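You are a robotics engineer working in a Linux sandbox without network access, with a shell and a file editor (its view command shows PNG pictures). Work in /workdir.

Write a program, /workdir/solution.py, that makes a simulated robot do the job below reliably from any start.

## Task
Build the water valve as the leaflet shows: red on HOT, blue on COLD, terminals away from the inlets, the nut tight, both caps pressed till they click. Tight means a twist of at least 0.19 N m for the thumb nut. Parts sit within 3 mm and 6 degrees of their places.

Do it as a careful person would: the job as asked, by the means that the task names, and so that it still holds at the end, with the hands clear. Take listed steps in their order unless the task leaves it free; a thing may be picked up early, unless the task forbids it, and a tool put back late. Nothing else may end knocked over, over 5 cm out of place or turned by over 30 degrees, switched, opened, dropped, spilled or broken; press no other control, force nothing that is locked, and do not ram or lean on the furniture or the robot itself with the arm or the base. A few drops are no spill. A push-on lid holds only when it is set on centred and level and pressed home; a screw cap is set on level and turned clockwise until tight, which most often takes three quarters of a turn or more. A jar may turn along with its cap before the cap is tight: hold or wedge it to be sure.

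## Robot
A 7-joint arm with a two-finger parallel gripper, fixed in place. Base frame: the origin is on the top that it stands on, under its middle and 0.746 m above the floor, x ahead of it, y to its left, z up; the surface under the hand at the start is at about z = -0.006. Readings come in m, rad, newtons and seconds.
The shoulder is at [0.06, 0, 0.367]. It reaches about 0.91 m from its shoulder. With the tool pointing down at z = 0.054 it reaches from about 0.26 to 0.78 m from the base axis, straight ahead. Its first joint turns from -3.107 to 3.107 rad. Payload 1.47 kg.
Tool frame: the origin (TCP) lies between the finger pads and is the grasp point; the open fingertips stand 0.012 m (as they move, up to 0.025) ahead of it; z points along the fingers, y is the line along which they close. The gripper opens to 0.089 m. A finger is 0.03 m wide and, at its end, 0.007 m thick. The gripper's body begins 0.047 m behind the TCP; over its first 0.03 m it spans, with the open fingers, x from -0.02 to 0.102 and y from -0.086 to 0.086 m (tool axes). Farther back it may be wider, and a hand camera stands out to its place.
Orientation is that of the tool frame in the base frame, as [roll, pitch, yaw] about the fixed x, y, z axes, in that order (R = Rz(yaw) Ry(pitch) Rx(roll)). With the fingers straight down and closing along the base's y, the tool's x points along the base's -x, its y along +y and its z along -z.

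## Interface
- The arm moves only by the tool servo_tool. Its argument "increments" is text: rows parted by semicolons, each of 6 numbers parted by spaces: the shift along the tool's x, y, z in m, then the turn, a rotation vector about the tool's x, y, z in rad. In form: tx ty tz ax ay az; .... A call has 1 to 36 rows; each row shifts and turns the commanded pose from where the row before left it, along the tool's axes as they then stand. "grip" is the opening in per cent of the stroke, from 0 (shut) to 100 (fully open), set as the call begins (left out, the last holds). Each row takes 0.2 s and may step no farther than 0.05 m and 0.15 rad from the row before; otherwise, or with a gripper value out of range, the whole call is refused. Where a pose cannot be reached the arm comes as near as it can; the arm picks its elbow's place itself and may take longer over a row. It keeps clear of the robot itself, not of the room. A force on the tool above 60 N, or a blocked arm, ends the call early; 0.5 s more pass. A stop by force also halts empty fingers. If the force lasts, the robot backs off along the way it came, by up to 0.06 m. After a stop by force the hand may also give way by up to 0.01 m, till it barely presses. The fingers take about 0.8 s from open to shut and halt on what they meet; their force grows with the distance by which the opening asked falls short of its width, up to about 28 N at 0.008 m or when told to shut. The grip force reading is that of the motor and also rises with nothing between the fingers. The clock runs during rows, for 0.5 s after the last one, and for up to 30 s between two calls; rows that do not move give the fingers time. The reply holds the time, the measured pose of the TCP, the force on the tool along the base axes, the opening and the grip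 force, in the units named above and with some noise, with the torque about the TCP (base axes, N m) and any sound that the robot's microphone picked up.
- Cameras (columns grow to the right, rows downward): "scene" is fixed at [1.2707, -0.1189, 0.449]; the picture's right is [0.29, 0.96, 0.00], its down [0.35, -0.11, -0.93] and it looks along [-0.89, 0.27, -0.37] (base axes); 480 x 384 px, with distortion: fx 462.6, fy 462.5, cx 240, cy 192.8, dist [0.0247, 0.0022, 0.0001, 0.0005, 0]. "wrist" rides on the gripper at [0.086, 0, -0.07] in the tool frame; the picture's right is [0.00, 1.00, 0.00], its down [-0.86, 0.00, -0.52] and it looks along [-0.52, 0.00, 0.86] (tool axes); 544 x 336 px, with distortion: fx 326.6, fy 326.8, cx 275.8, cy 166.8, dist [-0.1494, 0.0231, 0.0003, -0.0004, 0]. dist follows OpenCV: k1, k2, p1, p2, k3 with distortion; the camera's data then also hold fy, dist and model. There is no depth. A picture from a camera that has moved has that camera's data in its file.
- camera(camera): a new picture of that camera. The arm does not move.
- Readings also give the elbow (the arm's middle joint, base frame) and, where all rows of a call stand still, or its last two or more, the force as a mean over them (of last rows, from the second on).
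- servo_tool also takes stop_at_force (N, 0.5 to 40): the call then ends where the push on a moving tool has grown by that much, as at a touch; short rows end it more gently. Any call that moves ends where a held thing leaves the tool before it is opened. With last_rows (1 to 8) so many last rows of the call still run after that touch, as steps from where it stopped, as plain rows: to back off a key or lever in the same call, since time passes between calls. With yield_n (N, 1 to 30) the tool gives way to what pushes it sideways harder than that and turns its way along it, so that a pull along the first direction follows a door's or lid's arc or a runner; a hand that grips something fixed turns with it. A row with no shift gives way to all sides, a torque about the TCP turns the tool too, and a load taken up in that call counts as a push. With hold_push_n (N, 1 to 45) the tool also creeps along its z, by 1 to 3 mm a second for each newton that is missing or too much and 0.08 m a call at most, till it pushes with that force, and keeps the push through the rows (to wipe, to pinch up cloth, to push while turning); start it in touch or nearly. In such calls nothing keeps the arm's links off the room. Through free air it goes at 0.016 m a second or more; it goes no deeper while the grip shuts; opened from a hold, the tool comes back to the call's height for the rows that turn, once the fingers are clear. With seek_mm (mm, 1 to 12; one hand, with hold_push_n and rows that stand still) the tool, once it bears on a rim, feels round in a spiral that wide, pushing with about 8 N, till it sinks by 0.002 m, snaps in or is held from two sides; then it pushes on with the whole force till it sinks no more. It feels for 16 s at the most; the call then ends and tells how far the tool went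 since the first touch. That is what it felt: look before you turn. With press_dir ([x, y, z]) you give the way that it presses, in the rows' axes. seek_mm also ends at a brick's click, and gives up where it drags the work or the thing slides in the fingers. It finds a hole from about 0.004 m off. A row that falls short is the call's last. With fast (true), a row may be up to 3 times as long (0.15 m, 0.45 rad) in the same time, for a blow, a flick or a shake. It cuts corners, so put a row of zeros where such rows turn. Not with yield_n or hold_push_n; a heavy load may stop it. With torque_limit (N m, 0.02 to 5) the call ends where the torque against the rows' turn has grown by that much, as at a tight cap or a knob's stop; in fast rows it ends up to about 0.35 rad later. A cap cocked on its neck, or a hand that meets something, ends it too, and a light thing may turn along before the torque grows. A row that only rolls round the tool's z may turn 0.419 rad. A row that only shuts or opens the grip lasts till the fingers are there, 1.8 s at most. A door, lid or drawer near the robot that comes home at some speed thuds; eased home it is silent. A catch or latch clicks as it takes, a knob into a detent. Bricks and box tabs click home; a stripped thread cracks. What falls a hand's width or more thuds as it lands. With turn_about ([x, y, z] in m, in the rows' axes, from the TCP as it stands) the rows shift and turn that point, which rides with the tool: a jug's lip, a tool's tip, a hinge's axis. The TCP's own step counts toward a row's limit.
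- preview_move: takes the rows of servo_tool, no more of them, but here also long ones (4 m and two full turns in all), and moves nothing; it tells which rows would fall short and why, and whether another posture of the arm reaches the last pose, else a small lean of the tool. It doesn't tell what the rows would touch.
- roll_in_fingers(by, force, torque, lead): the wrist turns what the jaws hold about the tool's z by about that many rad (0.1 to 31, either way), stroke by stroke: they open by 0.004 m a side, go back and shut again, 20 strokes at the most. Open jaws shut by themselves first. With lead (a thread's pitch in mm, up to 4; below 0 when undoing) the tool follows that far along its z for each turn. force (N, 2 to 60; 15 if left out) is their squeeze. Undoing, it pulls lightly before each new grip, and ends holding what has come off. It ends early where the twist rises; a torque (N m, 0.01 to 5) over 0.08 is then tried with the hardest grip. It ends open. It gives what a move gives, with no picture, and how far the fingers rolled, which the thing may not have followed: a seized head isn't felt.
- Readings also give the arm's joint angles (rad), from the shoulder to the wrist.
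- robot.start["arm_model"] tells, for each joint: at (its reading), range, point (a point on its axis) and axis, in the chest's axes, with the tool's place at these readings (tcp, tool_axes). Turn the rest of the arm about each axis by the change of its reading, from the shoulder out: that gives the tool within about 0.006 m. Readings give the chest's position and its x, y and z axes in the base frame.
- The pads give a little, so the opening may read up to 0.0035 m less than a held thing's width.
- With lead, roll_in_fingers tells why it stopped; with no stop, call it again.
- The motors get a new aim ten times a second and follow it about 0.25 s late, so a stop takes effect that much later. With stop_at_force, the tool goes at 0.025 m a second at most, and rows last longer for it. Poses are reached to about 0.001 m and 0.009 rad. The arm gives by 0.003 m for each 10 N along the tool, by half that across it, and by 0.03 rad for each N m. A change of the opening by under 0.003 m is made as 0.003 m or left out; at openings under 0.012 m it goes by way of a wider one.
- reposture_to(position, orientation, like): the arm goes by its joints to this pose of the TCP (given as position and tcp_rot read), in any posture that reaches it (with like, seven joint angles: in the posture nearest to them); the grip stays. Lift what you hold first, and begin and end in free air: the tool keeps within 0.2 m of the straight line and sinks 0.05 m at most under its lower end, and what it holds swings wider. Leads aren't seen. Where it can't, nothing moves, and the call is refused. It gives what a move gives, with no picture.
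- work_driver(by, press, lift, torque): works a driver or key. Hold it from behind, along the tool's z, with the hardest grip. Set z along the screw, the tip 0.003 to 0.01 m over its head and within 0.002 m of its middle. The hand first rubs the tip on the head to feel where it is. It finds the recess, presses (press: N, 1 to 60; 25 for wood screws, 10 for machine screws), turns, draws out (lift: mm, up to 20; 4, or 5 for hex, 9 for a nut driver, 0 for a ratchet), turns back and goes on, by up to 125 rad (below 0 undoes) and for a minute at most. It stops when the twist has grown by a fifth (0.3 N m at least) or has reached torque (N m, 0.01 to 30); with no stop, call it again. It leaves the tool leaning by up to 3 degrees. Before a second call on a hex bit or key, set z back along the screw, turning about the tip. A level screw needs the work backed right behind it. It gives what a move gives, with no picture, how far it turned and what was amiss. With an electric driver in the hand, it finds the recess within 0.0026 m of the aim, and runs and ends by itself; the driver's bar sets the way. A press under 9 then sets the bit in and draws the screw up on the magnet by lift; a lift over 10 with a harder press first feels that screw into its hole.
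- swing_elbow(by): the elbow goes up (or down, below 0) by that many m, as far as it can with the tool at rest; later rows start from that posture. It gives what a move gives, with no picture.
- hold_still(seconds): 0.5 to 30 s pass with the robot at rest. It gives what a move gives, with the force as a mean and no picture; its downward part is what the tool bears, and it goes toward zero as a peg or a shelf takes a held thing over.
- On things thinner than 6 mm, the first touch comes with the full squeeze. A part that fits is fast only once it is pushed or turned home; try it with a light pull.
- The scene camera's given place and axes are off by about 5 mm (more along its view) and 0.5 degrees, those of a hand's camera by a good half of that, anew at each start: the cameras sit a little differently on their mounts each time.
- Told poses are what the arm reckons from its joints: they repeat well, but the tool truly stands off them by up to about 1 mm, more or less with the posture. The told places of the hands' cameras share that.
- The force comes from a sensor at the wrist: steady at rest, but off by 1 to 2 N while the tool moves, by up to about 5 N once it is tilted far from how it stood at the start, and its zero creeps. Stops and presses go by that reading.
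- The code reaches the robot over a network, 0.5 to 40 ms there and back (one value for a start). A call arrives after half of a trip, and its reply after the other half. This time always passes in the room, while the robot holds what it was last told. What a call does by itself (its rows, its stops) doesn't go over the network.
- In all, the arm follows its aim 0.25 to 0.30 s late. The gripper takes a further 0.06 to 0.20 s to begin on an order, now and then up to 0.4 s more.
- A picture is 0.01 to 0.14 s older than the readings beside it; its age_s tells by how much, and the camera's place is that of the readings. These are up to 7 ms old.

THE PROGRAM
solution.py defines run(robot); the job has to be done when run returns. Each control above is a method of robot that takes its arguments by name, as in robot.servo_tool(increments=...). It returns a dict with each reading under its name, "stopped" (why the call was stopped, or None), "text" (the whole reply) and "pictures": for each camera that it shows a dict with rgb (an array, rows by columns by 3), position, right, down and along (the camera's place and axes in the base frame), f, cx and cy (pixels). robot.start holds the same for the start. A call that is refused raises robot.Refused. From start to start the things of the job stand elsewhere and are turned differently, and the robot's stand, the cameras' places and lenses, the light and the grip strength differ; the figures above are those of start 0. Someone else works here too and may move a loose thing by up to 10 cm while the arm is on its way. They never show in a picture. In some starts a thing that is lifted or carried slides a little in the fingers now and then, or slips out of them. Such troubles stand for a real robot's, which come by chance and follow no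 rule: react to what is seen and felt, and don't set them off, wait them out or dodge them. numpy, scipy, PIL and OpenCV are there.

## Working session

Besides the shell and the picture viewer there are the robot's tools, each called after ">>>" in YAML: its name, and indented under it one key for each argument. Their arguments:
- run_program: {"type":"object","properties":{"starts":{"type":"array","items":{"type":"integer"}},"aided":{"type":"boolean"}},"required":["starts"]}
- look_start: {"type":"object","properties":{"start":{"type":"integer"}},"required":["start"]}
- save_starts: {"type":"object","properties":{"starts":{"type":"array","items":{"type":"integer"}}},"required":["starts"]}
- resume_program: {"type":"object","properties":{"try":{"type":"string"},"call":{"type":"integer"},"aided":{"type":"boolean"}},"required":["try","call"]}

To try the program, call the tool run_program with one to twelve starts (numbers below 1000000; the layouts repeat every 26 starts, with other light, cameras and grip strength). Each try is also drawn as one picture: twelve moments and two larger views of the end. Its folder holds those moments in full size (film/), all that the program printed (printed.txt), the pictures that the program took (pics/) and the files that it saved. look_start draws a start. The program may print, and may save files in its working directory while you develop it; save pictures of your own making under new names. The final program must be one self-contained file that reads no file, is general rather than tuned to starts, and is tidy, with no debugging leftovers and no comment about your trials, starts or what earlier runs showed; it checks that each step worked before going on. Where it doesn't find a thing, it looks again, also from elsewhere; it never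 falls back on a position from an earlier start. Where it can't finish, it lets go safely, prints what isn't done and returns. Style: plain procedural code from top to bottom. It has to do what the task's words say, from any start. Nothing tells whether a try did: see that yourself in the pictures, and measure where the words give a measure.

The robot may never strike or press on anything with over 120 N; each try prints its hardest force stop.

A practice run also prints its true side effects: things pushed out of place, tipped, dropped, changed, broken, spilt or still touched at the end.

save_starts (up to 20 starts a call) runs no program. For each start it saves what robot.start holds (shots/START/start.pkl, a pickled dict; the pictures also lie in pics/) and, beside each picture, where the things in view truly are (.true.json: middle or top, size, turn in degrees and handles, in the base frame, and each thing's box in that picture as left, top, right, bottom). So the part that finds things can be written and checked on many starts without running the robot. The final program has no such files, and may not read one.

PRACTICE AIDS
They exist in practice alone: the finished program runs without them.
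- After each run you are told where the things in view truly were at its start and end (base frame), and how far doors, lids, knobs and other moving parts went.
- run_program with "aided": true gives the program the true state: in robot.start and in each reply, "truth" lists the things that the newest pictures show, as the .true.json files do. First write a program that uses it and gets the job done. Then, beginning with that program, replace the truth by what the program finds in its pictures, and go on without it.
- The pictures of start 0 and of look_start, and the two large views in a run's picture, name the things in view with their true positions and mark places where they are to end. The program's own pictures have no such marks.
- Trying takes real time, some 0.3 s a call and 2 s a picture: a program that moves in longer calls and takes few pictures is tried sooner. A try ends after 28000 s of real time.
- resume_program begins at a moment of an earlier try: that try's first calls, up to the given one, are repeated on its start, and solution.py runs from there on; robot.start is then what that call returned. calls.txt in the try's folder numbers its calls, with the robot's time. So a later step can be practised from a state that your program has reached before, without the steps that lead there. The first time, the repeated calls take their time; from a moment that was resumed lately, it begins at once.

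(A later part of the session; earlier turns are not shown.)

View /tmp/m.png

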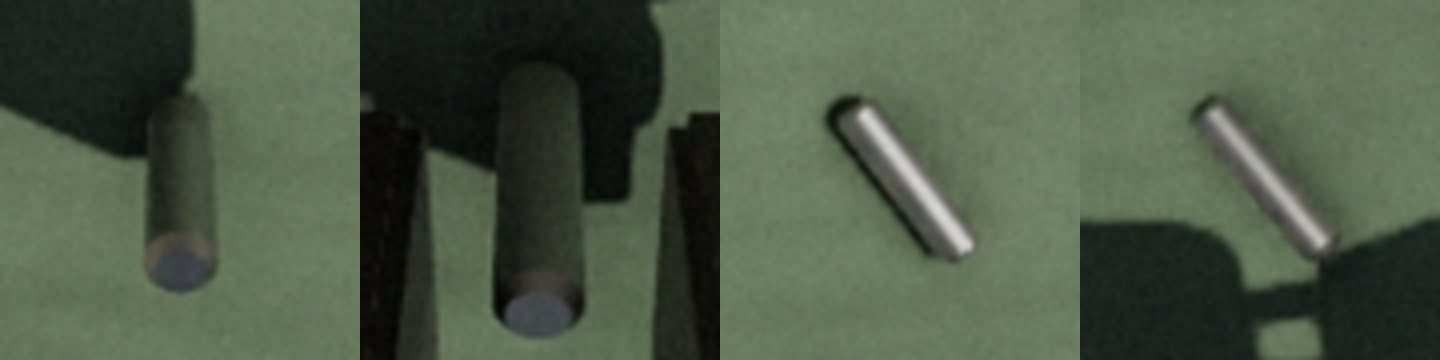

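>>> run_program:
  starts: [1,2,5,7,10,11]
  aided: true

```text
start 1: the program ran to its end; ended at 2015 s after 1517 calls; force stops 0; side effects: none; picture: runs/016_start1/film.png
truly, at the start (base frame, m): valve diaphragm middle [0.352, 0.124, 0.001], turned 64.0 degrees; valve plunger middle [0.269, 0.013, 0.009], turned -154.0 degrees; guide tube middle [0.205, 0.363, 0.02], turned -137.0 degrees; red solenoid middle [0.397, 0.04, 0.006], turned -7.0 degrees; inlet screen middle [0.173, 0.153, 0.004], turned -20.0 degrees; valve diaphragm middle [0.475, 0.264, 0.001], turned 156.0 degrees; valve plunger middle [0.448, -0.006, 0.009], turned 139.0 degrees; guide tube middle [0.58, 0.239, 0.02], turned -41.0 degrees; blue solenoid middle [0.738, 0.066, 0.006], turned -4.0 degrees; inlet screen middle [0.358, -0.088, 0.004], turned -97.0 degrees; yoke plate middle [0.673, 0.146, 0.006], turned -31.0 degrees; red dust cap middle [0.734, -0.075, 0.006], turned -85.0 degrees; blue dust cap middle [0.795, 0.029, 0.006], turned 25.0 degrees; thumb nut middle [0.641, 0.214, 0.001], turned 174.0 degrees; plate rest middle [0.673, 0.146, -0.001], turned -31.0 degrees; plunger holder middle [0.304, 0.219, 0.0], turned -3.0 degrees
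truly, at the end (base frame, m): valve diaphragm middle [0.458, 0.164, 0.037], turned 62.0 degrees; valve plunger middle [0.458, 0.164, 0.048], turned -46.0 degrees; guide tube middle [0.524, -0.112, 0.02], turned 154.0 degrees; red solenoid middle [0.556, -0.028, 0.006], turned 104.0 degrees; inlet screen middle [0.432, -0.141, 0.002], turned -110.0 degrees; valve diaphragm middle [0.516, 0.161, 0.037], turned -68.0 degrees; valve plunger middle [0.485, 0.009, -0.003], turned 109.0 degrees; guide tube middle [0.703, -0.045, 0.004], turned 50.0 degrees; blue solenoid middle [0.461, -0.051, 0.006], turned 53.0 degrees; inlet screen middle [0.139, -0.085, 0.002], turned -91.0 degrees; yoke plate middle [0.595, -0.152, -0.006], turned -106.0 degrees; red dust cap middle [0.491, -0.14, 0.006], turned -144.0 degrees; blue dust cap middle [0.626, -0.096, 0.009], turned 79.0 degrees; thumb nut middle [0.508, -0.177, 0.001], turned 104.0 degrees; plunger holder middle [0.304, 0.219, 0.0], turned -3.0 degrees; plate rest middle [0.704, 0.228, -0.001], turned 141.0 degrees
diaphragm: it slipped out of the fingers; trying again
FAILED plunger it was not found
FAILED blue cap it could not be stood up
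The valve is built.
real 1460 cpu 125

start 2: the program ran to its end; ended at 2413 s after 1951 calls; force stops 0; side effects: none; picture: runs/016_start2/film.png
truly, at the start (base frame, m): valve diaphragm middle [0.567, 0.015, -0.001], turned -68.0 degrees; valve plunger middle [0.295, 0.14, 0.007], turned 141.0 degrees; guide tube middle [0.379, 0.068, 0.018], turned -50.0 degrees; red solenoid middle [0.703, 0.144, 0.004], turned -95.0 degrees; inlet screen middle [0.155, 0.258, 0.002], turned 91.0 degrees; valve diaphragm middle [0.388, 0.178, -0.001], turned -172.0 degrees; valve plunger middle [0.706, 0.202, 0.007], turned 130.0 degrees; guide tube middle [0.33, 0.199, 0.018], turned -13.0 degrees; blue solenoid middle [0.456, 0.087, 0.004], turned -39.0 degrees; inlet screen middle [0.507, 0.152, 0.002], turned 153.0 degrees; yoke plate middle [0.681, 0.343, 0.004], turned 25.0 degrees; red dust cap middle [0.801, 0.259, 0.004], turned -77.0 degrees; blue dust cap middle [0.563, 0.146, 0.004], turned -65.0 degrees; thumb nut middle [0.645, 0.197, -0.001], turned -126.0 degrees; plunger holder middle [0.325, 0.288, -0.002], turned 3.0 degrees; leaflet middle [0.391, 0.479, 0.123], turned -3.0 degrees
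truly, at the end (base frame, m): 
diaphragm: it is no longer where it was seen; trying again
FAILED diaphragm it was not found
FAILED plunger it was not found
FAILED inlet screen often
FAILED red cap it could not be stood up
The valve is built.
real 1740 cpu 211

start 5: the program ran to its end; ended at 1980 s after 1534 calls; force stops 0; side effects: none; picture: runs/016_start5/film.png
truly, at the start (base frame, m): valve diaphragm middle [0.736, -0.121, 0.007], turned -175.0 degrees; valve plunger middle [0.761, -0.214, 0.015], turned -61.0 degrees; guide tube middle [0.671, 0.043, 0.026], turned 121.0 degrees; red solenoid middle [0.373, 0.076, 0.012], turned -24.0 degrees; inlet screen middle [0.589, 0.085, 0.01], turned 64.0 degrees; valve diaphragm middle [0.618, 0.002, 0.007], turned 120.0 degrees; valve plunger middle [0.602, 0.049, 0.015], turned 164.0 degrees; guide tube middle [0.645, -0.213, 0.026], turned -102.0 degrees; blue solenoid middle [0.355, -0.12, 0.012], turned 131.0 degrees; inlet screen middle [0.523, -0.232, 0.01], turned 125.0 degrees; yoke plate middle [0.324, -0.196, 0.012], turned -177.0 degrees; red dust cap middle [0.421, -0.179, 0.012], turned -10.0 degrees; blue dust cap middle [0.339, -0.294, 0.012], turned 173.0 degrees; thumb nut middle [0.473, 0.046, 0.007], turned 64.0 degrees; plate rest middle [0.324, -0.196, 0.005], turned -177.0 degrees
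truly, at the end (base frame, m): guide tube middle [0.573, -0.139, 0.065], turned 107.0 degrees; red solenoid middle [0.575, -0.147, 0.07], turned -174.0 degrees; inlet screen middle [0.435, 0.176, 0.008], turned 80.0 degrees; guide tube middle [0.516, -0.146, 0.065], turned -60.0 degrees; blue solenoid middle [0.518, -0.154, 0.07], turned -172.0 degrees; inlet screen middle [0.52, 0.131, 0.01], turned -101.0 degrees; yoke plate middle [0.545, -0.142, 0.084], turned -173.0 degrees; red dust cap middle [0.519, 0.13, 0.034], turned -137.0 degrees; blue dust cap middle [0.52, 0.131, 0.06], turned -111.0 degrees; thumb nut middle [0.432, 0.012, 0.007], turned -142.0 degrees; plunger holder middle [0.734, -0.168, 0.006], turned -173.0 degrees; plate rest middle [0.321, -0.188, 0.005], turned -166.0 degrees
plunger: it is no longer where it was seen; trying again
FAILED thumb nut the fingers can not get at it
The valve is built.
real 1459 cpu 140

start 7: the program ran to its end; ended at 2657 s after 2051 calls; force stops 0; side effects: valve coil cold was dropped, not set down; valve coil hot was dropped, not set down; valve yoke was dropped, not set down; picture: runs/016_start7/film.png
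truly, at the start (base frame, m): valve diaphragm middle [0.127, 0.273, 0.003], turned 27.0 degrees; valve plunger middle [0.311, -0.021, 0.011], turned 103.0 degrees; guide tube middle [0.359, -0.003, 0.022], turned 168.0 degrees; red solenoid middle [0.466, 0.057, 0.008], turned -13.0 degrees; inlet screen middle [0.337, 0.191, 0.006], turned 120.0 degrees; valve diaphragm middle [0.362, 0.077, 0.003], turned 99.0 degrees; valve plunger middle [0.585, 0.21, 0.011], turned -42.0 degrees; guide tube middle [0.194, 0.169, 0.022], turned 70.0 degrees; blue solenoid middle [0.571, 0.276, 0.008], turned -179.0 degrees; inlet screen middle [0.321, 0.135, 0.006], turned -47.0 degrees; yoke plate middle [0.691, 0.185, 0.008], turned -8.0 degrees; red dust cap middle [0.702, 0.359, 0.008], turned -109.0 degrees; blue dust cap middle [0.605, 0.1, 0.008], turned -20.0 degrees; thumb nut middle [0.786, 0.123, 0.003], turned 121.0 degrees; leaflet middle [0.402, 0.446, 0.128], turned 5.0 degrees; plunger holder middle [0.3, 0.241, 0.002], turned -2.0 degrees
truly, at the end (base frame, m): 
diaphragm: the fingers met something on the way down; trying again
diaphragm: the fingers met something on the way down; trying again
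diaphragm: the fingers met something on the way down; trying again
diaphragm: the fingers met something on the way down; trying again
diaphragm: the fingers met something on the way down; trying again
FAILED plunger it was not found
FAILED yoke plate it was not found
FAILED inlet screen often
FAILED red cap often
FAILED blue cap often
The valve is built.
real 1793 cpu 187

start 10: the program ran to its end; ended at 2061 s after 1688 calls; force stops 0; side effects: valve coil hot on the floor; valve coil cold on the floor; valve coil cold was dropped, not set down; valve coil hot was dropped, not set down; valve nut was dropped, not set down; picture: runs/016_start10/film.png
truly, at the start (base frame, m): valve diaphragm middle [0.289, 0.097, 0.002], turned 155.0 degrees; valve plunger middle [0.41, 0.184, 0.009], turned 172.0 degrees; guide tube middle [0.366, 0.399, 0.021], turned -150.0 degrees; red solenoid middle [0.779, 0.23, 0.006], turned -150.0 degrees; inlet screen middle [0.221, 0.167, 0.005], turned 93.0 degrees; valve diaphragm middle [0.468, 0.066, 0.002], turned 105.0 degrees; valve plunger middle [0.524, 0.248, 0.009], turned -68.0 degrees; guide tube middle [0.277, 0.25, 0.021], turned 171.0 degrees; blue solenoid middle [0.722, 0.334, 0.006], turned -83.0 degrees; inlet screen middle [0.332, 0.13, 0.005], turned 133.0 degrees; yoke plate middle [0.578, 0.416, 0.007], turned 11.0 degrees; red dust cap middle [0.534, 0.183, 0.006], turned 27.0 degrees; blue dust cap middle [0.624, 0.266, 0.006], turned 166.0 degrees; thumb nut middle [0.398, 0.137, 0.002], turned 21.0 degrees; plunger holder middle [0.235, 0.352, 0.0], turned 4.0 degrees; leaflet middle [0.397, 0.548, 0.126], turned 4.0 degrees
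truly, at the end (base frame, m): valve diaphragm middle [0.451, 0.317, 0.038], turned 153.0 degrees; valve plunger middle [0.394, 0.314, 0.048], turned 165.0 degrees; guide tube middle [0.601, 0.063, 0.021], turned 154.0 degrees; inlet screen middle [0.526, 0.066, 0.003], turned -130.0 degrees; valve diaphragm middle [0.394, 0.314, 0.038], turned 108.0 degrees; valve plunger middle [0.583, 0.3, -0.003], turned 90.0 degrees; guide tube middle [0.202, 0.214, 0.005], turned 102.0 degrees; blue solenoid middle [0.443, -0.666, -0.733], turned 125.0 degrees; inlet screen middle [0.35, 0.052, 0.003], turned 100.0 degrees; yoke plate middle [0.535, 0.01, -0.005], turned -89.0 degrees; red dust cap middle [0.678, 0.075, 0.006], turned -157.0 degrees; blue dust cap middle [0.64, 0.08, 0.006], turned 84.0 degrees; thumb nut middle [0.734, 0.115, 0.002], turned -163.0 degrees; plate rest middle [0.579, 0.409, -0.001], turned 12.0 degrees
FAILED plunger it was not found
FAILED red solenoid it was not found
FAILED blue solenoid it was not found
FAILED inlet screen often
The valve is built.
real 1489 cpu 151

start 11: the program ran to its end; ended at 2296 s after 1794 calls; force stops 0; side effects: valve screen cold on the floor; picture: runs/016_start11/film.png
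truly, at the start (base frame, m): valve diaphragm middle [0.453, 0.361, 0.003], turned -19.0 degrees; valve plunger middle [0.45, 0.087, 0.01], turned 170.0 degrees; guide tube middle [0.307, 0.145, 0.022], turned 85.0 degrees; red solenoid middle [0.773, 0.198, 0.007], turned 48.0 degrees; inlet screen middle [0.107, 0.368, 0.006], turned 46.0 degrees; valve diaphragm middle [0.371, 0.021, 0.003], turned -67.0 degrees; valve plunger middle [0.443, 0.15, 0.01], turned -59.0 degrees; guide tube middle [0.21, 0.119, 0.022], turned 31.0 degrees; blue solenoid middle [0.294, 0.238, 0.007], turned 18.0 degrees; inlet screen middle [0.283, 0.379, 0.006], turned 173.0 degrees; yoke plate middle [0.531, 0.4, 0.008], turned 0.0 degrees; red dust cap middle [0.727, 0.328, 0.007], turned 97.0 degrees; blue dust cap middle [0.559, 0.322, 0.007], turned -107.0 degrees; thumb nut middle [0.672, 0.321, 0.003], turned 165.0 degrees; plunger holder middle [0.25, 0.326, 0.001], turned 0.0 degrees; leaflet middle [0.402, 0.552, 0.127], turned 5.0 degrees
truly, at the end (base frame, m): valve diaphragm middle [0.464, 0.279, 0.039], turned 92.0 degrees; valve plunger middle [0.449, 0.104, -0.002], turned 113.0 degrees; guide tube middle [0.43, 0.09, 0.006], turned -137.0 degrees; red solenoid middle [0.518, 0.021, 0.007], turned -100.0 degrees; valve diaphragm middle [0.407, 0.279, 0.039], turned -48.0 degrees; valve plunger middle [0.406, 0.279, 0.049], turned -58.0 degrees; guide tube middle [0.21, 0.119, 0.022], turned 31.0 degrees; blue solenoid middle [0.676, 0.027, 0.007], turned 63.0 degrees; yoke plate middle [0.66, 0.154, -0.004], turned -166.0 degrees; red dust cap middle [0.399, 0.02, 0.007], turned 129.0 degrees; blue dust cap middle [0.53, 0.095, 0.007], turned -131.0 degrees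; thumb nut middle [0.631, 0.296, 0.003], turned 47.0 degrees; plate rest middle [0.543, 0.402, 0.0], turned 0.0 degrees; plunger holder middle [0.25, 0.326, 0.001], turned 0.0 degrees
FAILED plunger it was not found
FAILED red solenoid it was not found
FAILED thumb nut the fingers can not get at it
FAILED inlet screen it was not found
The valve is built.
real 1629 cpu 174
```

```bash
cd /workdir; ls; ls runs | tail -20; wc -l src/*.py; cat src/a_head.py src/b_geo.py src/c_see.py
```

```text
dev
pics
runs
shots
solution.py
src
start0
013_start120
013_start121
013_start124
013_start125
013_start126
013_start127
014_start0
014_start4
014_start6
014_start9
015_start0
015_start4
015_start6
015_start9
016_start1
016_start10
016_start11
016_start2
016_start5
016_start7
   94 src/a_head.py
  141 src/b_geo.py
  202 src/c_see.py
  182 src/d_move.py
  205 src/e_find.py
  244 src/f_pick.py
  119 src/g_fit.py
   26 src/z_run.py
 1213 total
"""Builds the water inlet valve. Lengths are in mm, angles in rad, poses are 4 x 4 matrices."""
from functools import cache
from types import SimpleNamespace

import cv2
import numpy as np
from numpy.lib.stride_tricks import sliding_window_view
from scipy.optimize import least_squares
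from scipy.spatial.transform import Rotation

cv2.setNumThreads(1)

PI = np.pi
UP = np.array([0.0, 0.0, 1.0])
SHOULDER = np.array([60.0, 0.0, 367.0])
STAND = (-135, 138, -122, 232, -50, 102)
CRUISE = 175
STAGE = 480
TILTS = (0, -0.15, -0.3, -0.45, -0.6, -0.8, -1, 0.15, 0.3, 0.45, 0.6)

# Layers of a picture: two for the direction of edges, then one for each class of colour.
EDGE_COS, EDGE_SIN, TABLE, THING, RED, BLUE, BRASS, GREY = range(8)
BORDER = 64

# Shapes stand on z = 0. A cone is (colour, x, y, z0, z1, r0, r1), a box is
# (colour, x0, x1, y0, y1, z0, z1), a hole is (x, y, z0, z1, r). A plain is a circle (z, r) that
# shows no edge; a pipe is a box that only hides things. The valve's x runs from HOT to COLD and
# its y from the inlets to the outlet.
SIDES = (-29, 29)
SHAPES = {
    'valve': dict(
        cones=[(THING, x, y, z0, z1, r, r) for x in SIDES for y, z0, z1, r in
               ((0, 30, 43.5, 18.1), (-52, 47, 50, 16.6), (-52, 50, 60, 13.4))]
        + [(THING, 0, 0, 84, 101, 3, 3)],
        boxes=[(THING, -82, 82, -88.2, 33.8, 0, 13.7), (THING, -72, 72, -82.4, 23.7, 15.9, 16),
               (RED, -49, -9, -81.2, -70.4, 16, 16.1), (BLUE, 9, 49, -81.2, -70.4, 16, 16.1)],
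        holes=[(x, y, z0, z1, r) for x in SIDES for y, z0, z1, r in
               ((0, 36, 43.5, 12.7), (-52, 50, 60, 10), (-52, 49.9, 50, 5.9))],
        pipes=[(-4.6, 4.6, -4.6, 4.6, 16, 84), (-7, 7, 0, 44, 20, 34), (-42, -16, -64, 13, 16, 33),
               (16, 42, -64, 13, 16, 33), (-40, -18, -63, -41, 16, 47), (18, 40, -63, -41, 16, 47)]),
    'diaphragm': dict(cones=[(GREY, 0, 0, 0, 3, 12, 12), (BRASS, 0, 0, 3, 17, 6.6, 6.6)],
                      holes=[(0, 0, 3, 17, 4.6)]),
    'plunger': dict(cones=[(None, 0, 0, 0, 30.3, 4, 4), (GREY, 0, 0, 30.3, 32, 4, 2.8)]),
    'guide tube': dict(cones=[(GREY, 0, 0, 0, 4.5, 12, 12), (GREY, 0, 0, 4.5, 7.7, 16, 16),
                              (GREY, 0, 0, 7.7, 18.7, 9.7, 9.7), (GREY, 0, 0, 18.7, 51, 6.6, 6.6),
                              (GREY, 0, 0, 51, 55, 6.6, 4.6)]),
    'yoke plate': dict(boxes=[(BRASS, -44, 44, -13, 13, 0, 3)],
                       holes=[(-29, 0, 0, 3, 7), (0, 0, 0, 3, 3.3), (29, 0, 0, 3, 7)]),
    'thumb nut': dict(cones=[(BRASS, 0, 0, 0, 7, 7, 7), (BRASS, 0, 0, 7, 17, 12.4, 12.4)],
                      holes=[(0, 0, 0, 17, 3.1)]),
    'inlet screen': dict(cones=[(GREY, 0, 0, 0, 19, 9.4, 9.4)], pipes=[(-3, 3, -3, 3, 19, 22.6)]),
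}
for word, colour in (('red', RED), ('blue', BLUE)):
    SHAPES[word + ' cap'] = dict(cones=[(colour, 0, 0, 0, 25.6, 16, 16)], holes=[(0, 0, 0, 23, 13.7)],
                                 plains=[(25.6, 6.9)])
    SHAPES[word + ' solenoid'] = dict(
        cones=[(colour, 0, 0, 0, 26, 16, 16)], holes=[(0, 0, 0, 26, 6.9)],
        boxes=[(colour, -9, 9, 12, 22.2, 5, 21.3)] + [(None, x - 0.4, x + 0.4, 22, 31, 10, 16.4) for x in (-5.1, 5.1)])

# patch: colour, radius and height of what shows best from above. width: how thick the part is
# where it is held. shoulder: the height that the fingers must stay over. tip: height of their ends. entry
# and seat: height of its foot over the table where it meets the valve, and where it is home.
# leans: how far its axis is from upright when it lies on another face. steady: the lean from which
# it still falls back on its foot.
PARTS = {kind: SimpleNamespace(**dict(zip('patch width shoulder tip entry seat leans steady'.split(), row)))
         for kinds, *row in (
    (['diaphragm'], (THING, 12, 6), 13.2, 3, 8.5, 43.5, 36, (1.94, PI), 0.7),
    (['plunger'], (GREY, 4, 31), 8, 0, 16.5, 53, 39, (PI / 2,), 0.1),
    (['guide tube'], (GREY, 15, 14), 13.2, 19, 32, 71, 39, (1.78,), 0.3),
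    (['red solenoid'], (RED, 18, 16), 32, 0, 12, 94, 57.7, (PI / 2,), 0.45),
    (['blue solenoid'], (BLUE, 18, 16), 32, 0, 12, 94, 57.7, (PI / 2,), 0.45),
    (['yoke plate'], (BRASS, 24, 12), 26, -12, -5, 101, 83.7, (), 0),
    (['thumb nut'], (BRASS, 13, 13), 24.8, 0, 6, 101, 86.7, (0.91, PI / 2, PI), 0.3),
    (['inlet screen'], (GREY, 11, 12), 18.8, 0, 11, 60, 50, (PI / 2, PI), 0.35),
    (['red cap'], (RED, 18, 14), 32, 0, 8, 72, 50, (PI / 2, PI), 0.45),
    (['blue cap'], (BLUE, 18, 14), 32, 0, 8, 72, 50, (PI / 2, PI), 0.45)) for kind in kinds}

# The leaflet's steps: the part and its place on the valve.
STEPS = ([(kind, x, 0) for kind in ('diaphragm', 'plunger', 'guide tube') for x in SIDES]
         + [('red solenoid', -29, 0), ('blue solenoid', 29, 0), ('yoke plate', 0, 0), ('thumb nut', 0, 0),
            ('inlet screen', -29, -52), ('inlet screen', 29, -52), ('red cap', -29, -52), ('blue cap', 29, -52)])

# What the program knows while it runs.
W = SimpleNamespace()


class Trouble(Exception):
    """A step can't be done."""


class Setback(Exception):
    """A step went wrong, but may be tried again."""


# ---------------------------------------------------------------- geometry

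def frame(place=(0, 0, 0), yaw=0.0, lean=0.0, spin=0.0):
    pose = np.eye(4)
    pose[:3, :3] = Rotation.from_euler('ZYZ', [yaw, lean, spin]).as_matrix()
    pose[:3, 3] = place
    return pose


def apply(pose, points):
    return np.asarray(points) @ pose[:3, :3].T + pose[:3, 3]


def local(pose, points):
    return (np.asarray(points) - pose[:3, 3]) @ pose[:3, :3]


def between(first, second):
    return np.linalg.solve(first, second)


def shifted(pose, by, turn=(0, 0, 0)):
    """The pose moved along, and turned about, the base axes through its own origin."""
    new = pose.copy()
    new[:3, :3] = Rotation.from_rotvec(turn).as_matrix() @ pose[:3, :3]
    new[:3, 3] += by
    return new


def wrap(angle):
    return (angle + PI) % (2 * PI) - PI


def yaw_of(pose):
    return np.arctan2(-pose[0, 1], pose[1, 1])


def apart(first, second):
    return np.linalg.norm(first[:2, 3] - second[:2, 3])


def grid(*axes):
    return np.stack(np.meshgrid(*axes, indexing='ij'), -1).reshape(-1, len(axes)).astype(float)


def circle(x, y, z, radius, count):
    angle = np.arange(count) * 2 * PI / count
    cos, sin = np.cos(angle), np.sin(angle)
    return np.stack([x + radius * cos, y + radius * sin, z + 0 * cos, -sin, cos, 0 * cos], 1)


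def segment(start, end, pitch):
    way = np.subtract(end, start)
    length = np.linalg.norm(way)
    count = int(length / pitch + 0.3)
    return np.hstack([start + np.outer(np.arange(count) + 0.5, way) / max(count, 1), np.tile(way / length, (count, 1))])


def box_gap(limits, points):
    gaps = [np.maximum(limits[2 * i] - points[..., i], points[..., i] - limits[2 * i + 1]) for i in range(3)]
    return np.maximum(np.maximum(gaps[0], gaps[1]), gaps[2])


def gap(kind, points):
    """Rough distance of points, given in a shape's frame, from that shape; negative inside."""
    shape = SHAPES[kind]
    px, py, pz = points[..., 0], points[..., 1], points[..., 2]
    least = np.full(px.shape, 1e3, px.dtype)
    for _, x, y, z0, z1, r0, r1 in shape.get('cones', ()):
        side = np.sqrt((px - x) ** 2 + (py - y) ** 2) - r0 - (r1 - r0) * np.clip((pz - z0) / (z1 - z0), 0, 1)
        least = np.minimum(least, np.maximum(side, np.maximum(z0 - pz, pz - z1)))
    for limits in shape.get('boxes', []) + shape.get('pipes', []):
        least = np.minimum(least, box_gap(limits[-6:], points))
    for x, y, z0, z1, radius in shape.get('holes', ()):
        inside = ((px - x) ** 2 + (py - y) ** 2 < radius ** 2) & (pz >= z0) & (pz <= z1)
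        least = np.where(inside, np.maximum(least, 0), least)
    return least


def outline(kind, pose, eye, pitch):
    """Points on the edges that the eye sees, in the shape's frame, with their directions and weights."""
    shape = SHAPES[kind]
    eye = local(pose, eye)
    rings, lines = set(), []
    for _, x, y, z0, z1, r0, r1 in shape.get('cones', ()):
        rings |= {(x, y, z0, r0), (x, y, z1, r1)}
        off = np.hypot(eye[0] - x, eye[1] - y)
        at_eye = r0 + (r1 - r0) * (eye[2] - z0) / (z1 - z0)
        for side in (-1, 1) if abs(at_eye) < off else ():
            angle = np.arctan2(eye[1] - y, eye[0] - x) + side * np.arccos(at_eye / off)
            out = np.array([np.cos(angle), np.sin(angle), 0])
            lines.append(segment((x, y, z0) + r0 * out, (x, y, z1) + r1 * out, pitch * np.linalg.norm(eye) / off))
    for x, y, z0, z1, radius in shape.get('holes', ()):
        rings |= {(x, y, z0, radius), (x, y, z1, radius)}
    for _, x0, x1, y0, y1, z0, z1 in shape.get('boxes', ()):
        corners = grid((x0, x1), (y0, y1), (z0, z1))
        lines += [segment(corners[i], corners[i | bit], pitch) for i in range(8) for bit in (1, 2, 4) if not i & bit]
    lines += [circle(*ring, int(2 * PI * max(ring[3], 5) / pitch) + 4) for ring in sorted(rings)]
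    count = sum(map(len, lines))
    lines += [circle(0, 0, z, radius, int(2 * PI * radius / pitch)) for z, radius in shape.get('plains', ())]
    edges = np.vstack(lines)
    weight = np.where(np.arange(len(edges)) < count, 1.0, -2.0)
    toward = eye - edges[:, :3]
    toward /= np.linalg.norm(toward, axis=1, keepdims=True)
    steps = np.cumsum(np.linspace(0.6, 4, 36))[:, None]
    seen = gap(kind, (edges[:, None, :3] + toward[:, None] * steps).astype(np.float32)).min(1) > -0.15
    return edges[seen, :3], edges[seen, 3:], weight[seen]


def pieces(kind, pose):
    """The colour and the hull points of each convex piece of a shape, from the lowest up."""
    shape = SHAPES[kind]
    found = [(paint, np.vstack([circle(x, y, z0, r0, 16), circle(x, y, z1, r1, 16)])[:, :3])
             for paint, x, y, z0, z1, r0, r1 in shape.get('cones', ())]
    found += [(box[0], grid(box[1:3], box[3:5], box[5:7])) for box in shape.get('boxes', ())]
    return sorted(((paint, apply(pose, points)) for paint, points in found), key=lambda piece: piece[1][:, 2].max())


def hull(kind, pose):
    return np.vstack([points for _, points in pieces(kind, pose)])


def skin(kind, pose):
    """Points all over the outside of a shape."""
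    shape = SHAPES[kind]
    points = [circle(x, y, z, radius, 24)[:, :3] for _, x, y, z0, z1, r0, r1 in shape.get('cones', ())
              for z, radius in np.linspace((z0, r0), (z1, r1), int((z1 - z0) / 2.5) + 2)]
    points += [grid(*(np.linspace(low, high, int((high - low) / 7) + 2) for low, high in np.reshape(box[-6:], (3, 2))))
               for box in shape.get('boxes', []) + shape.get('pipes', [])]
    return apply(pose, np.vstack(points))


@cache
def height_of(kind):
    return skin(kind, np.eye(4))[:, 2].max()


def middle(kind, pose):
    return apply(pose, UP * height_of(kind) / 2)


# ---------------------------------------------------------------- pictures

def soft(value, width):
    return np.clip(0.5 + value / width, 0, 1)


def fingertip(width):
    """How far the fingertips stand ahead of the TCP."""
    return np.interp(width, (0, 20, 36, 53, 72, 89), (24.4, 25, 24.4, 22.6, 18.5, 12.6))


def prepare(shot, tool, width):
    """Turns a wrist picture into layers of edge direction and of colour class."""
    told = frame(np.multiply(shot['position'], 1000))
    told[:3, :3] = Rotation.from_matrix(np.transpose([shot['right'], shot['down'], shot['along']])).as_matrix()
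    pic = SimpleNamespace(told=told, focal=np.array([shot['f'], shot.get('fy', shot['f'])]),
                          centre=np.array([shot['cx'], shot['cy']]), dist=np.array(shot.get('dist', np.zeros(5)), float))
    rgb = np.asarray(shot['rgb'], np.float32)
    pic.open = np.ones(rgb.shape[:2], np.uint8)
    for side in (-1, 1):
        finger = np.vstack([grid((-18, 18), (width / 2 - 3, width / 2 + out), [fingertip(width) - back])
                            for out, back in ((11, -2), (34, 45), (50, 80))]) * (1, side, 1)
        cv2.fillConvexPoly(pic.open, cv2.convexHull(project(pic, apply(tool, finger)).astype(np.int32)), 0)

    logs = np.log(cv2.GaussianBlur(rgb, (0, 0), 0.9) + 6)
    red, blue = logs[..., 0] - logs[..., 1], logs[..., 2] - logs[..., 1]
    green = -0.6 * red - 0.4 * blue
    sample = (green > 0.07) & (red < -0.05) & (blue < 0.08) & (pic.open > 0)
    if sample.mean() > 0.03:
        W.green, W.red = np.median(green[sample]), np.median(red[sample])
    table = soft(green / W.green - 0.52, 0.3) * soft(red / W.red - 0.35, 0.3) * soft(0.24 - blue, 0.1)
    thing = 1 - table
    glint = soft(rgb.min(2) - 215, 30) * 0.7
    classes = [table, thing, soft(red - 0.3, 0.2), soft(blue - red - 0.5, 0.2) * soft(blue - 0.14, 0.1),
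               thing * np.maximum(soft(-blue - 0.3, 0.2), glint),
               thing * soft(0.3 - abs(red), 0.15) * soft(0.4 - abs(blue), 0.15)]

    sharp = cv2.GaussianBlur(rgb, (0, 0), 0.6)
    shade = np.dstack([np.log(sharp + 15), 2 * green])
    dx, dy = (cv2.Scharr(shade, -1, i, 1 - i, scale=1 / 32) for i in (1, 0))
    xx, yy, xy = (dx * dx).sum(2), (dy * dy).sum(2), (dx * dy).sum(2)
    total = xx + yy + 0.06 ** 2
    layers = np.rint(100 * np.stack([(xx - yy) / total, 2 * xy / total] + classes)).astype(np.int8)
    pic.layers = np.pad(layers, ((0, 0), (BORDER, BORDER), (BORDER, BORDER)))
    pic.tones = (32 * sharp - 16 * sharp.mean(2, keepdims=True)).astype(np.int16)
    return pic


def camera(pic, mount=None):
    mount = W.mount if mount is None else mount
    return pic.told @ shifted(np.eye(4), mount[:3], mount[3:] / 1000)


def project(pic, points, mount=None):
    seen = local(camera(pic, mount), points)
    x, y = (seen[..., i] / np.maximum(seen[..., 2], 5) for i in (0, 1))
    k1, k2, p1, p2, k3 = pic.dist
    r2 = np.minimum(x * x + y * y, 2)
    scale = 1 + r2 * (k1 + r2 * (k2 + r2 * k3)) + 2 * (p1 * y + p2 * x)
    return np.stack([x * scale + p2 * r2, y * scale + p1 * r2], -1) * pic.focal + pic.centre


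def unproject(pic, pixel, height):
    """The point at that height which a pixel shows."""
    flat = ((np.asarray(pixel, float) - pic.centre) / pic.focal).reshape(1, 1, 2)
    eye = camera(pic)
    ray = eye[:3, :3] @ np.append(cv2.undistortPoints(flat, np.eye(3), pic.dist), 1)
    return eye[:3, 3] + ray * (height - eye[2, 3]) / min(ray[2], -0.05)


def shown(pic, pixels, margin=2):
    """Which pixels lie in the picture and not behind the fingers."""
    size = np.array(pic.open.shape[::-1])
    col, row = np.clip(np.rint(pixels), 0, size - 1).astype(int).T
    return ((pixels >= margin) & (pixels < size - margin)).all(-1) & (pic.open[row, col] > 0)


def without(pic, things):
    """The picture with these things, given as kinds and poses, left out."""
    rest = SimpleNamespace(**dict(vars(pic), open=pic.open.copy()))
    for kind, pose in things:
        for _, points in pieces(kind, pose):
            cv2.fillConvexPoly(rest.open, cv2.convexHull(np.rint(project(pic, points)).astype(np.int32)), 0)
    rest.open = cv2.erode(rest.open, np.ones((9, 9)))
    return rest


def layer_at(pic, layer, pixels):
    col, row = np.clip(np.rint(pixels) + BORDER, 0, np.array(pic.layers.shape[:0:-1]) - 1).astype(int).T
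    return pic.layers[layer, row, col] / 100


def edges_in(pic, kind, pose, spacing):
    """The shape's edge points, their pixels, their normals in the picture and their weights."""
    eye = camera(pic)[:3, 3]
    pitch = spacing * np.linalg.norm(eye - pose[:3, 3]) / pic.focal[0]
    points, along, weight = outline(kind, pose, eye, pitch * (2 if kind == 'valve' else 1))
    pixels, ahead = project(pic, apply(pose, [points, points + 0.1 * along]))
    normal = (ahead - pixels)[:, ::-1] * (1, -1)
    return points, pixels, normal / (np.linalg.norm(normal, axis=1, keepdims=True) + 1e-9), weight


def sweep(pic, layer, pixels, weight, reach):
    """A weighted sum of a layer over the pixels, for each shift of them by up to reach."""
    windows = sliding_window_view(pic.layers[layer], (2 * reach + 1, 2 * reach + 1))
    col, row = np.clip(np.rint(pixels) + BORDER - reach, 0, np.array(windows.shape[1::-1]) - 1).astype(int).T
    return np.einsum('i,ijk->jk', np.float32(weight / 100), windows[row, col].astype(np.float32))


def edge_sweep(pic, pixels, normal, weight, reach):
    return (sweep(pic, EDGE_COS, pixels, weight * (normal[:, 0] ** 2 - normal[:, 1] ** 2), reach)
            + sweep(pic, EDGE_SIN, pixels, weight * 2 * normal[:, 0] * normal[:, 1], reach))


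def match(pic, kind, pose, reach, on_table=True):
    """Slides a shape by up to reach pixels; gives the best score, 0 to 1, and the pose there."""
    _, pixels, normal, weight = edges_in(pic, kind, pose, 2)
    edge = edge_sweep(pic, pixels, normal, weight / weight[weight > 0].sum(), reach)

    corner = np.floor(pixels.min(0)) - 8
    canvas = np.zeros(np.minimum(pixels.max(0) - corner + 9, 900).astype(int)[::-1], np.uint8)
    patches = pieces(kind, pose) + [(None, apply(pose, circle(x, y, z1 if pose[2, 2] > 0 else z0, r, 16)[:, :3]))
                                    for x, y, z0, z1, r in SHAPES[kind].get('holes', ()) if r < 10]
    for paint, points in patches:
        shape = cv2.convexHull(np.rint((project(pic, points) - corner) * 8).astype(np.int32))
        cv2.fillConvexPoly(canvas, shape, paint or 1, shift=3)
    outside = cv2.distanceTransform(np.uint8(canvas == 0), cv2.DIST_L2, 3)
    canvas[(outside > 2) & (outside < 5) & on_table] = TABLE
    shares = {}
    for paint in np.unique(canvas[canvas > 1]):
        spots = np.argwhere(canvas == paint)[:, ::-1] + corner
        spots = spots[::len(spots) // 90 + 1]
        shares[paint] = sweep(pic, paint, spots, np.full(len(spots), 1 / len(spots)), reach)
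    around = 0.4 + 0.6 * shares.pop(TABLE, 1)
    score = np.sqrt(np.maximum(edge, 0) * sum(shares.values()) / max(len(shares), 1) * around)

    best = np.unravel_index(score.argmax(), score.shape)
    centre = middle(kind, pose)
    return score[best], shifted(pose, unproject(pic, project(pic, centre) + best[::-1] - reach, centre[2]) - centre)


def likeness(pic, kind, pose, reach=2):
    """How well, from 0 to 1, the edges of a shape that the fingers may partly hide show in their place."""
    _, pixels, normal, weight = edges_in(pic, kind, pose, 2)
    weight = 1.0 * (weight > 0) * shown(pic, pixels)
    return edge_sweep(pic, pixels, normal, weight / max(weight.sum(), 1), reach).max()


def nearest_edges(pic, pixels, normal, reach):
    """How far along each normal the clearest nearby edge lies, and how strong it is."""
    steps = np.arange(-reach - 1, reach + 1.01, 0.25)
    profile = 0
    for aside in (-1, 0, 1):
        spots = (pixels + aside * normal[:, ::-1] * (1, -1))[:, None] + normal[:, None] * steps[:, None]
        profile += cv2.remap(pic.tones, spots.astype(np.float32), None, cv2.INTER_CUBIC, borderMode=cv2.BORDER_REPLICATE) / 48
    rise = np.linalg.norm(profile[:, 6:] - profile[:, :-6], axis=2)
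    before, here, after, steps = rise[:, :-2], rise[:, 1:-1], rise[:, 2:], steps[4:-4]
    merit = np.sqrt(here) * ((here >= before) & (here > after)) * np.exp(-0.7 * (steps / reach) ** 2)
    best = np.arange(len(merit)), merit.argmax(1)
    finer = 0.125 * (before - after)[best] / np.minimum((before - 2 * here + after)[best], -1e-6)
    return steps[best[1]] + np.clip(finer, -0.2, 0.2), merit[best] ** 2


def refine(pics, kind, pose, free, reaches=(3, 2, 1.5)):
    """Fits a shape's edges to pictures. free lists what may change: 0 to 2 its place, 3 to 5 its
    turn, 6 to 11 the camera's mounting. Gives the pose; the mounting is kept in W."""
    free = list(free)
    for reach in reaches:
        found = []
        for pic in pics:
            points, pixels, normal, weight = edges_in(pic, kind, pose, 2)
            offset, strength = nearest_edges(pic, pixels, normal, reach)
            good = (strength > 4) & (weight > 0) & shown(pic, pixels, 4)
            found.append((pic, points[good], (pixels + normal * offset[:, None])[good], normal[good]))

        def changed(values):
            change = np.zeros(12)
            change[free] = values
            return shifted(pose, change[:3], change[3:6] / 50), W.mount + change[6:]

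        def misfit(values):
            new, mount = changed(values)
            return np.concatenate([((project(pic, apply(new, points), mount) - pixels) * normal).sum(1)
                                   for pic, points, pixels, normal in found] + [0.05 * values])

        pose, W.mount = changed(least_squares(misfit, np.zeros(len(free)), loss='cauchy', f_scale=reach / 4,
                                              max_nfev=10, xtol=1e-3, ftol=1e-4).x)
    return pose


def blobs(pic, paint, radius, height, count):
    """The places at that height where the picture best shows a patch of that colour and radius."""
    size = radius * pic.focal[0] / np.linalg.norm(unproject(pic, pic.centre, height) - camera(pic)[:3, 3])
    layer, table = (pic.layers[i, BORDER:-BORDER, BORDER:-BORDER] / np.float32(100) for i in (paint, TABLE))
    inner, outer = (int(size * factor) | 1 for factor in (1.5, 4))
    patch = cv2.GaussianBlur(cv2.blur(layer * pic.open, (inner, inner)), (0, 0), 1 + size / 8)
    merit = (patch - cv2.blur(layer, (outer, outer))) * cv2.blur(table, (outer + 8, outer + 8))
    peaks = np.argwhere((merit == cv2.dilate(merit, np.ones((inner + 6, inner + 6)))) & (merit > 0.06))
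    peaks = peaks[np.argsort(-merit[tuple(peaks.T)])[:count]]
    return [unproject(pic, peak[::-1], height) for peak in peaks], size
```

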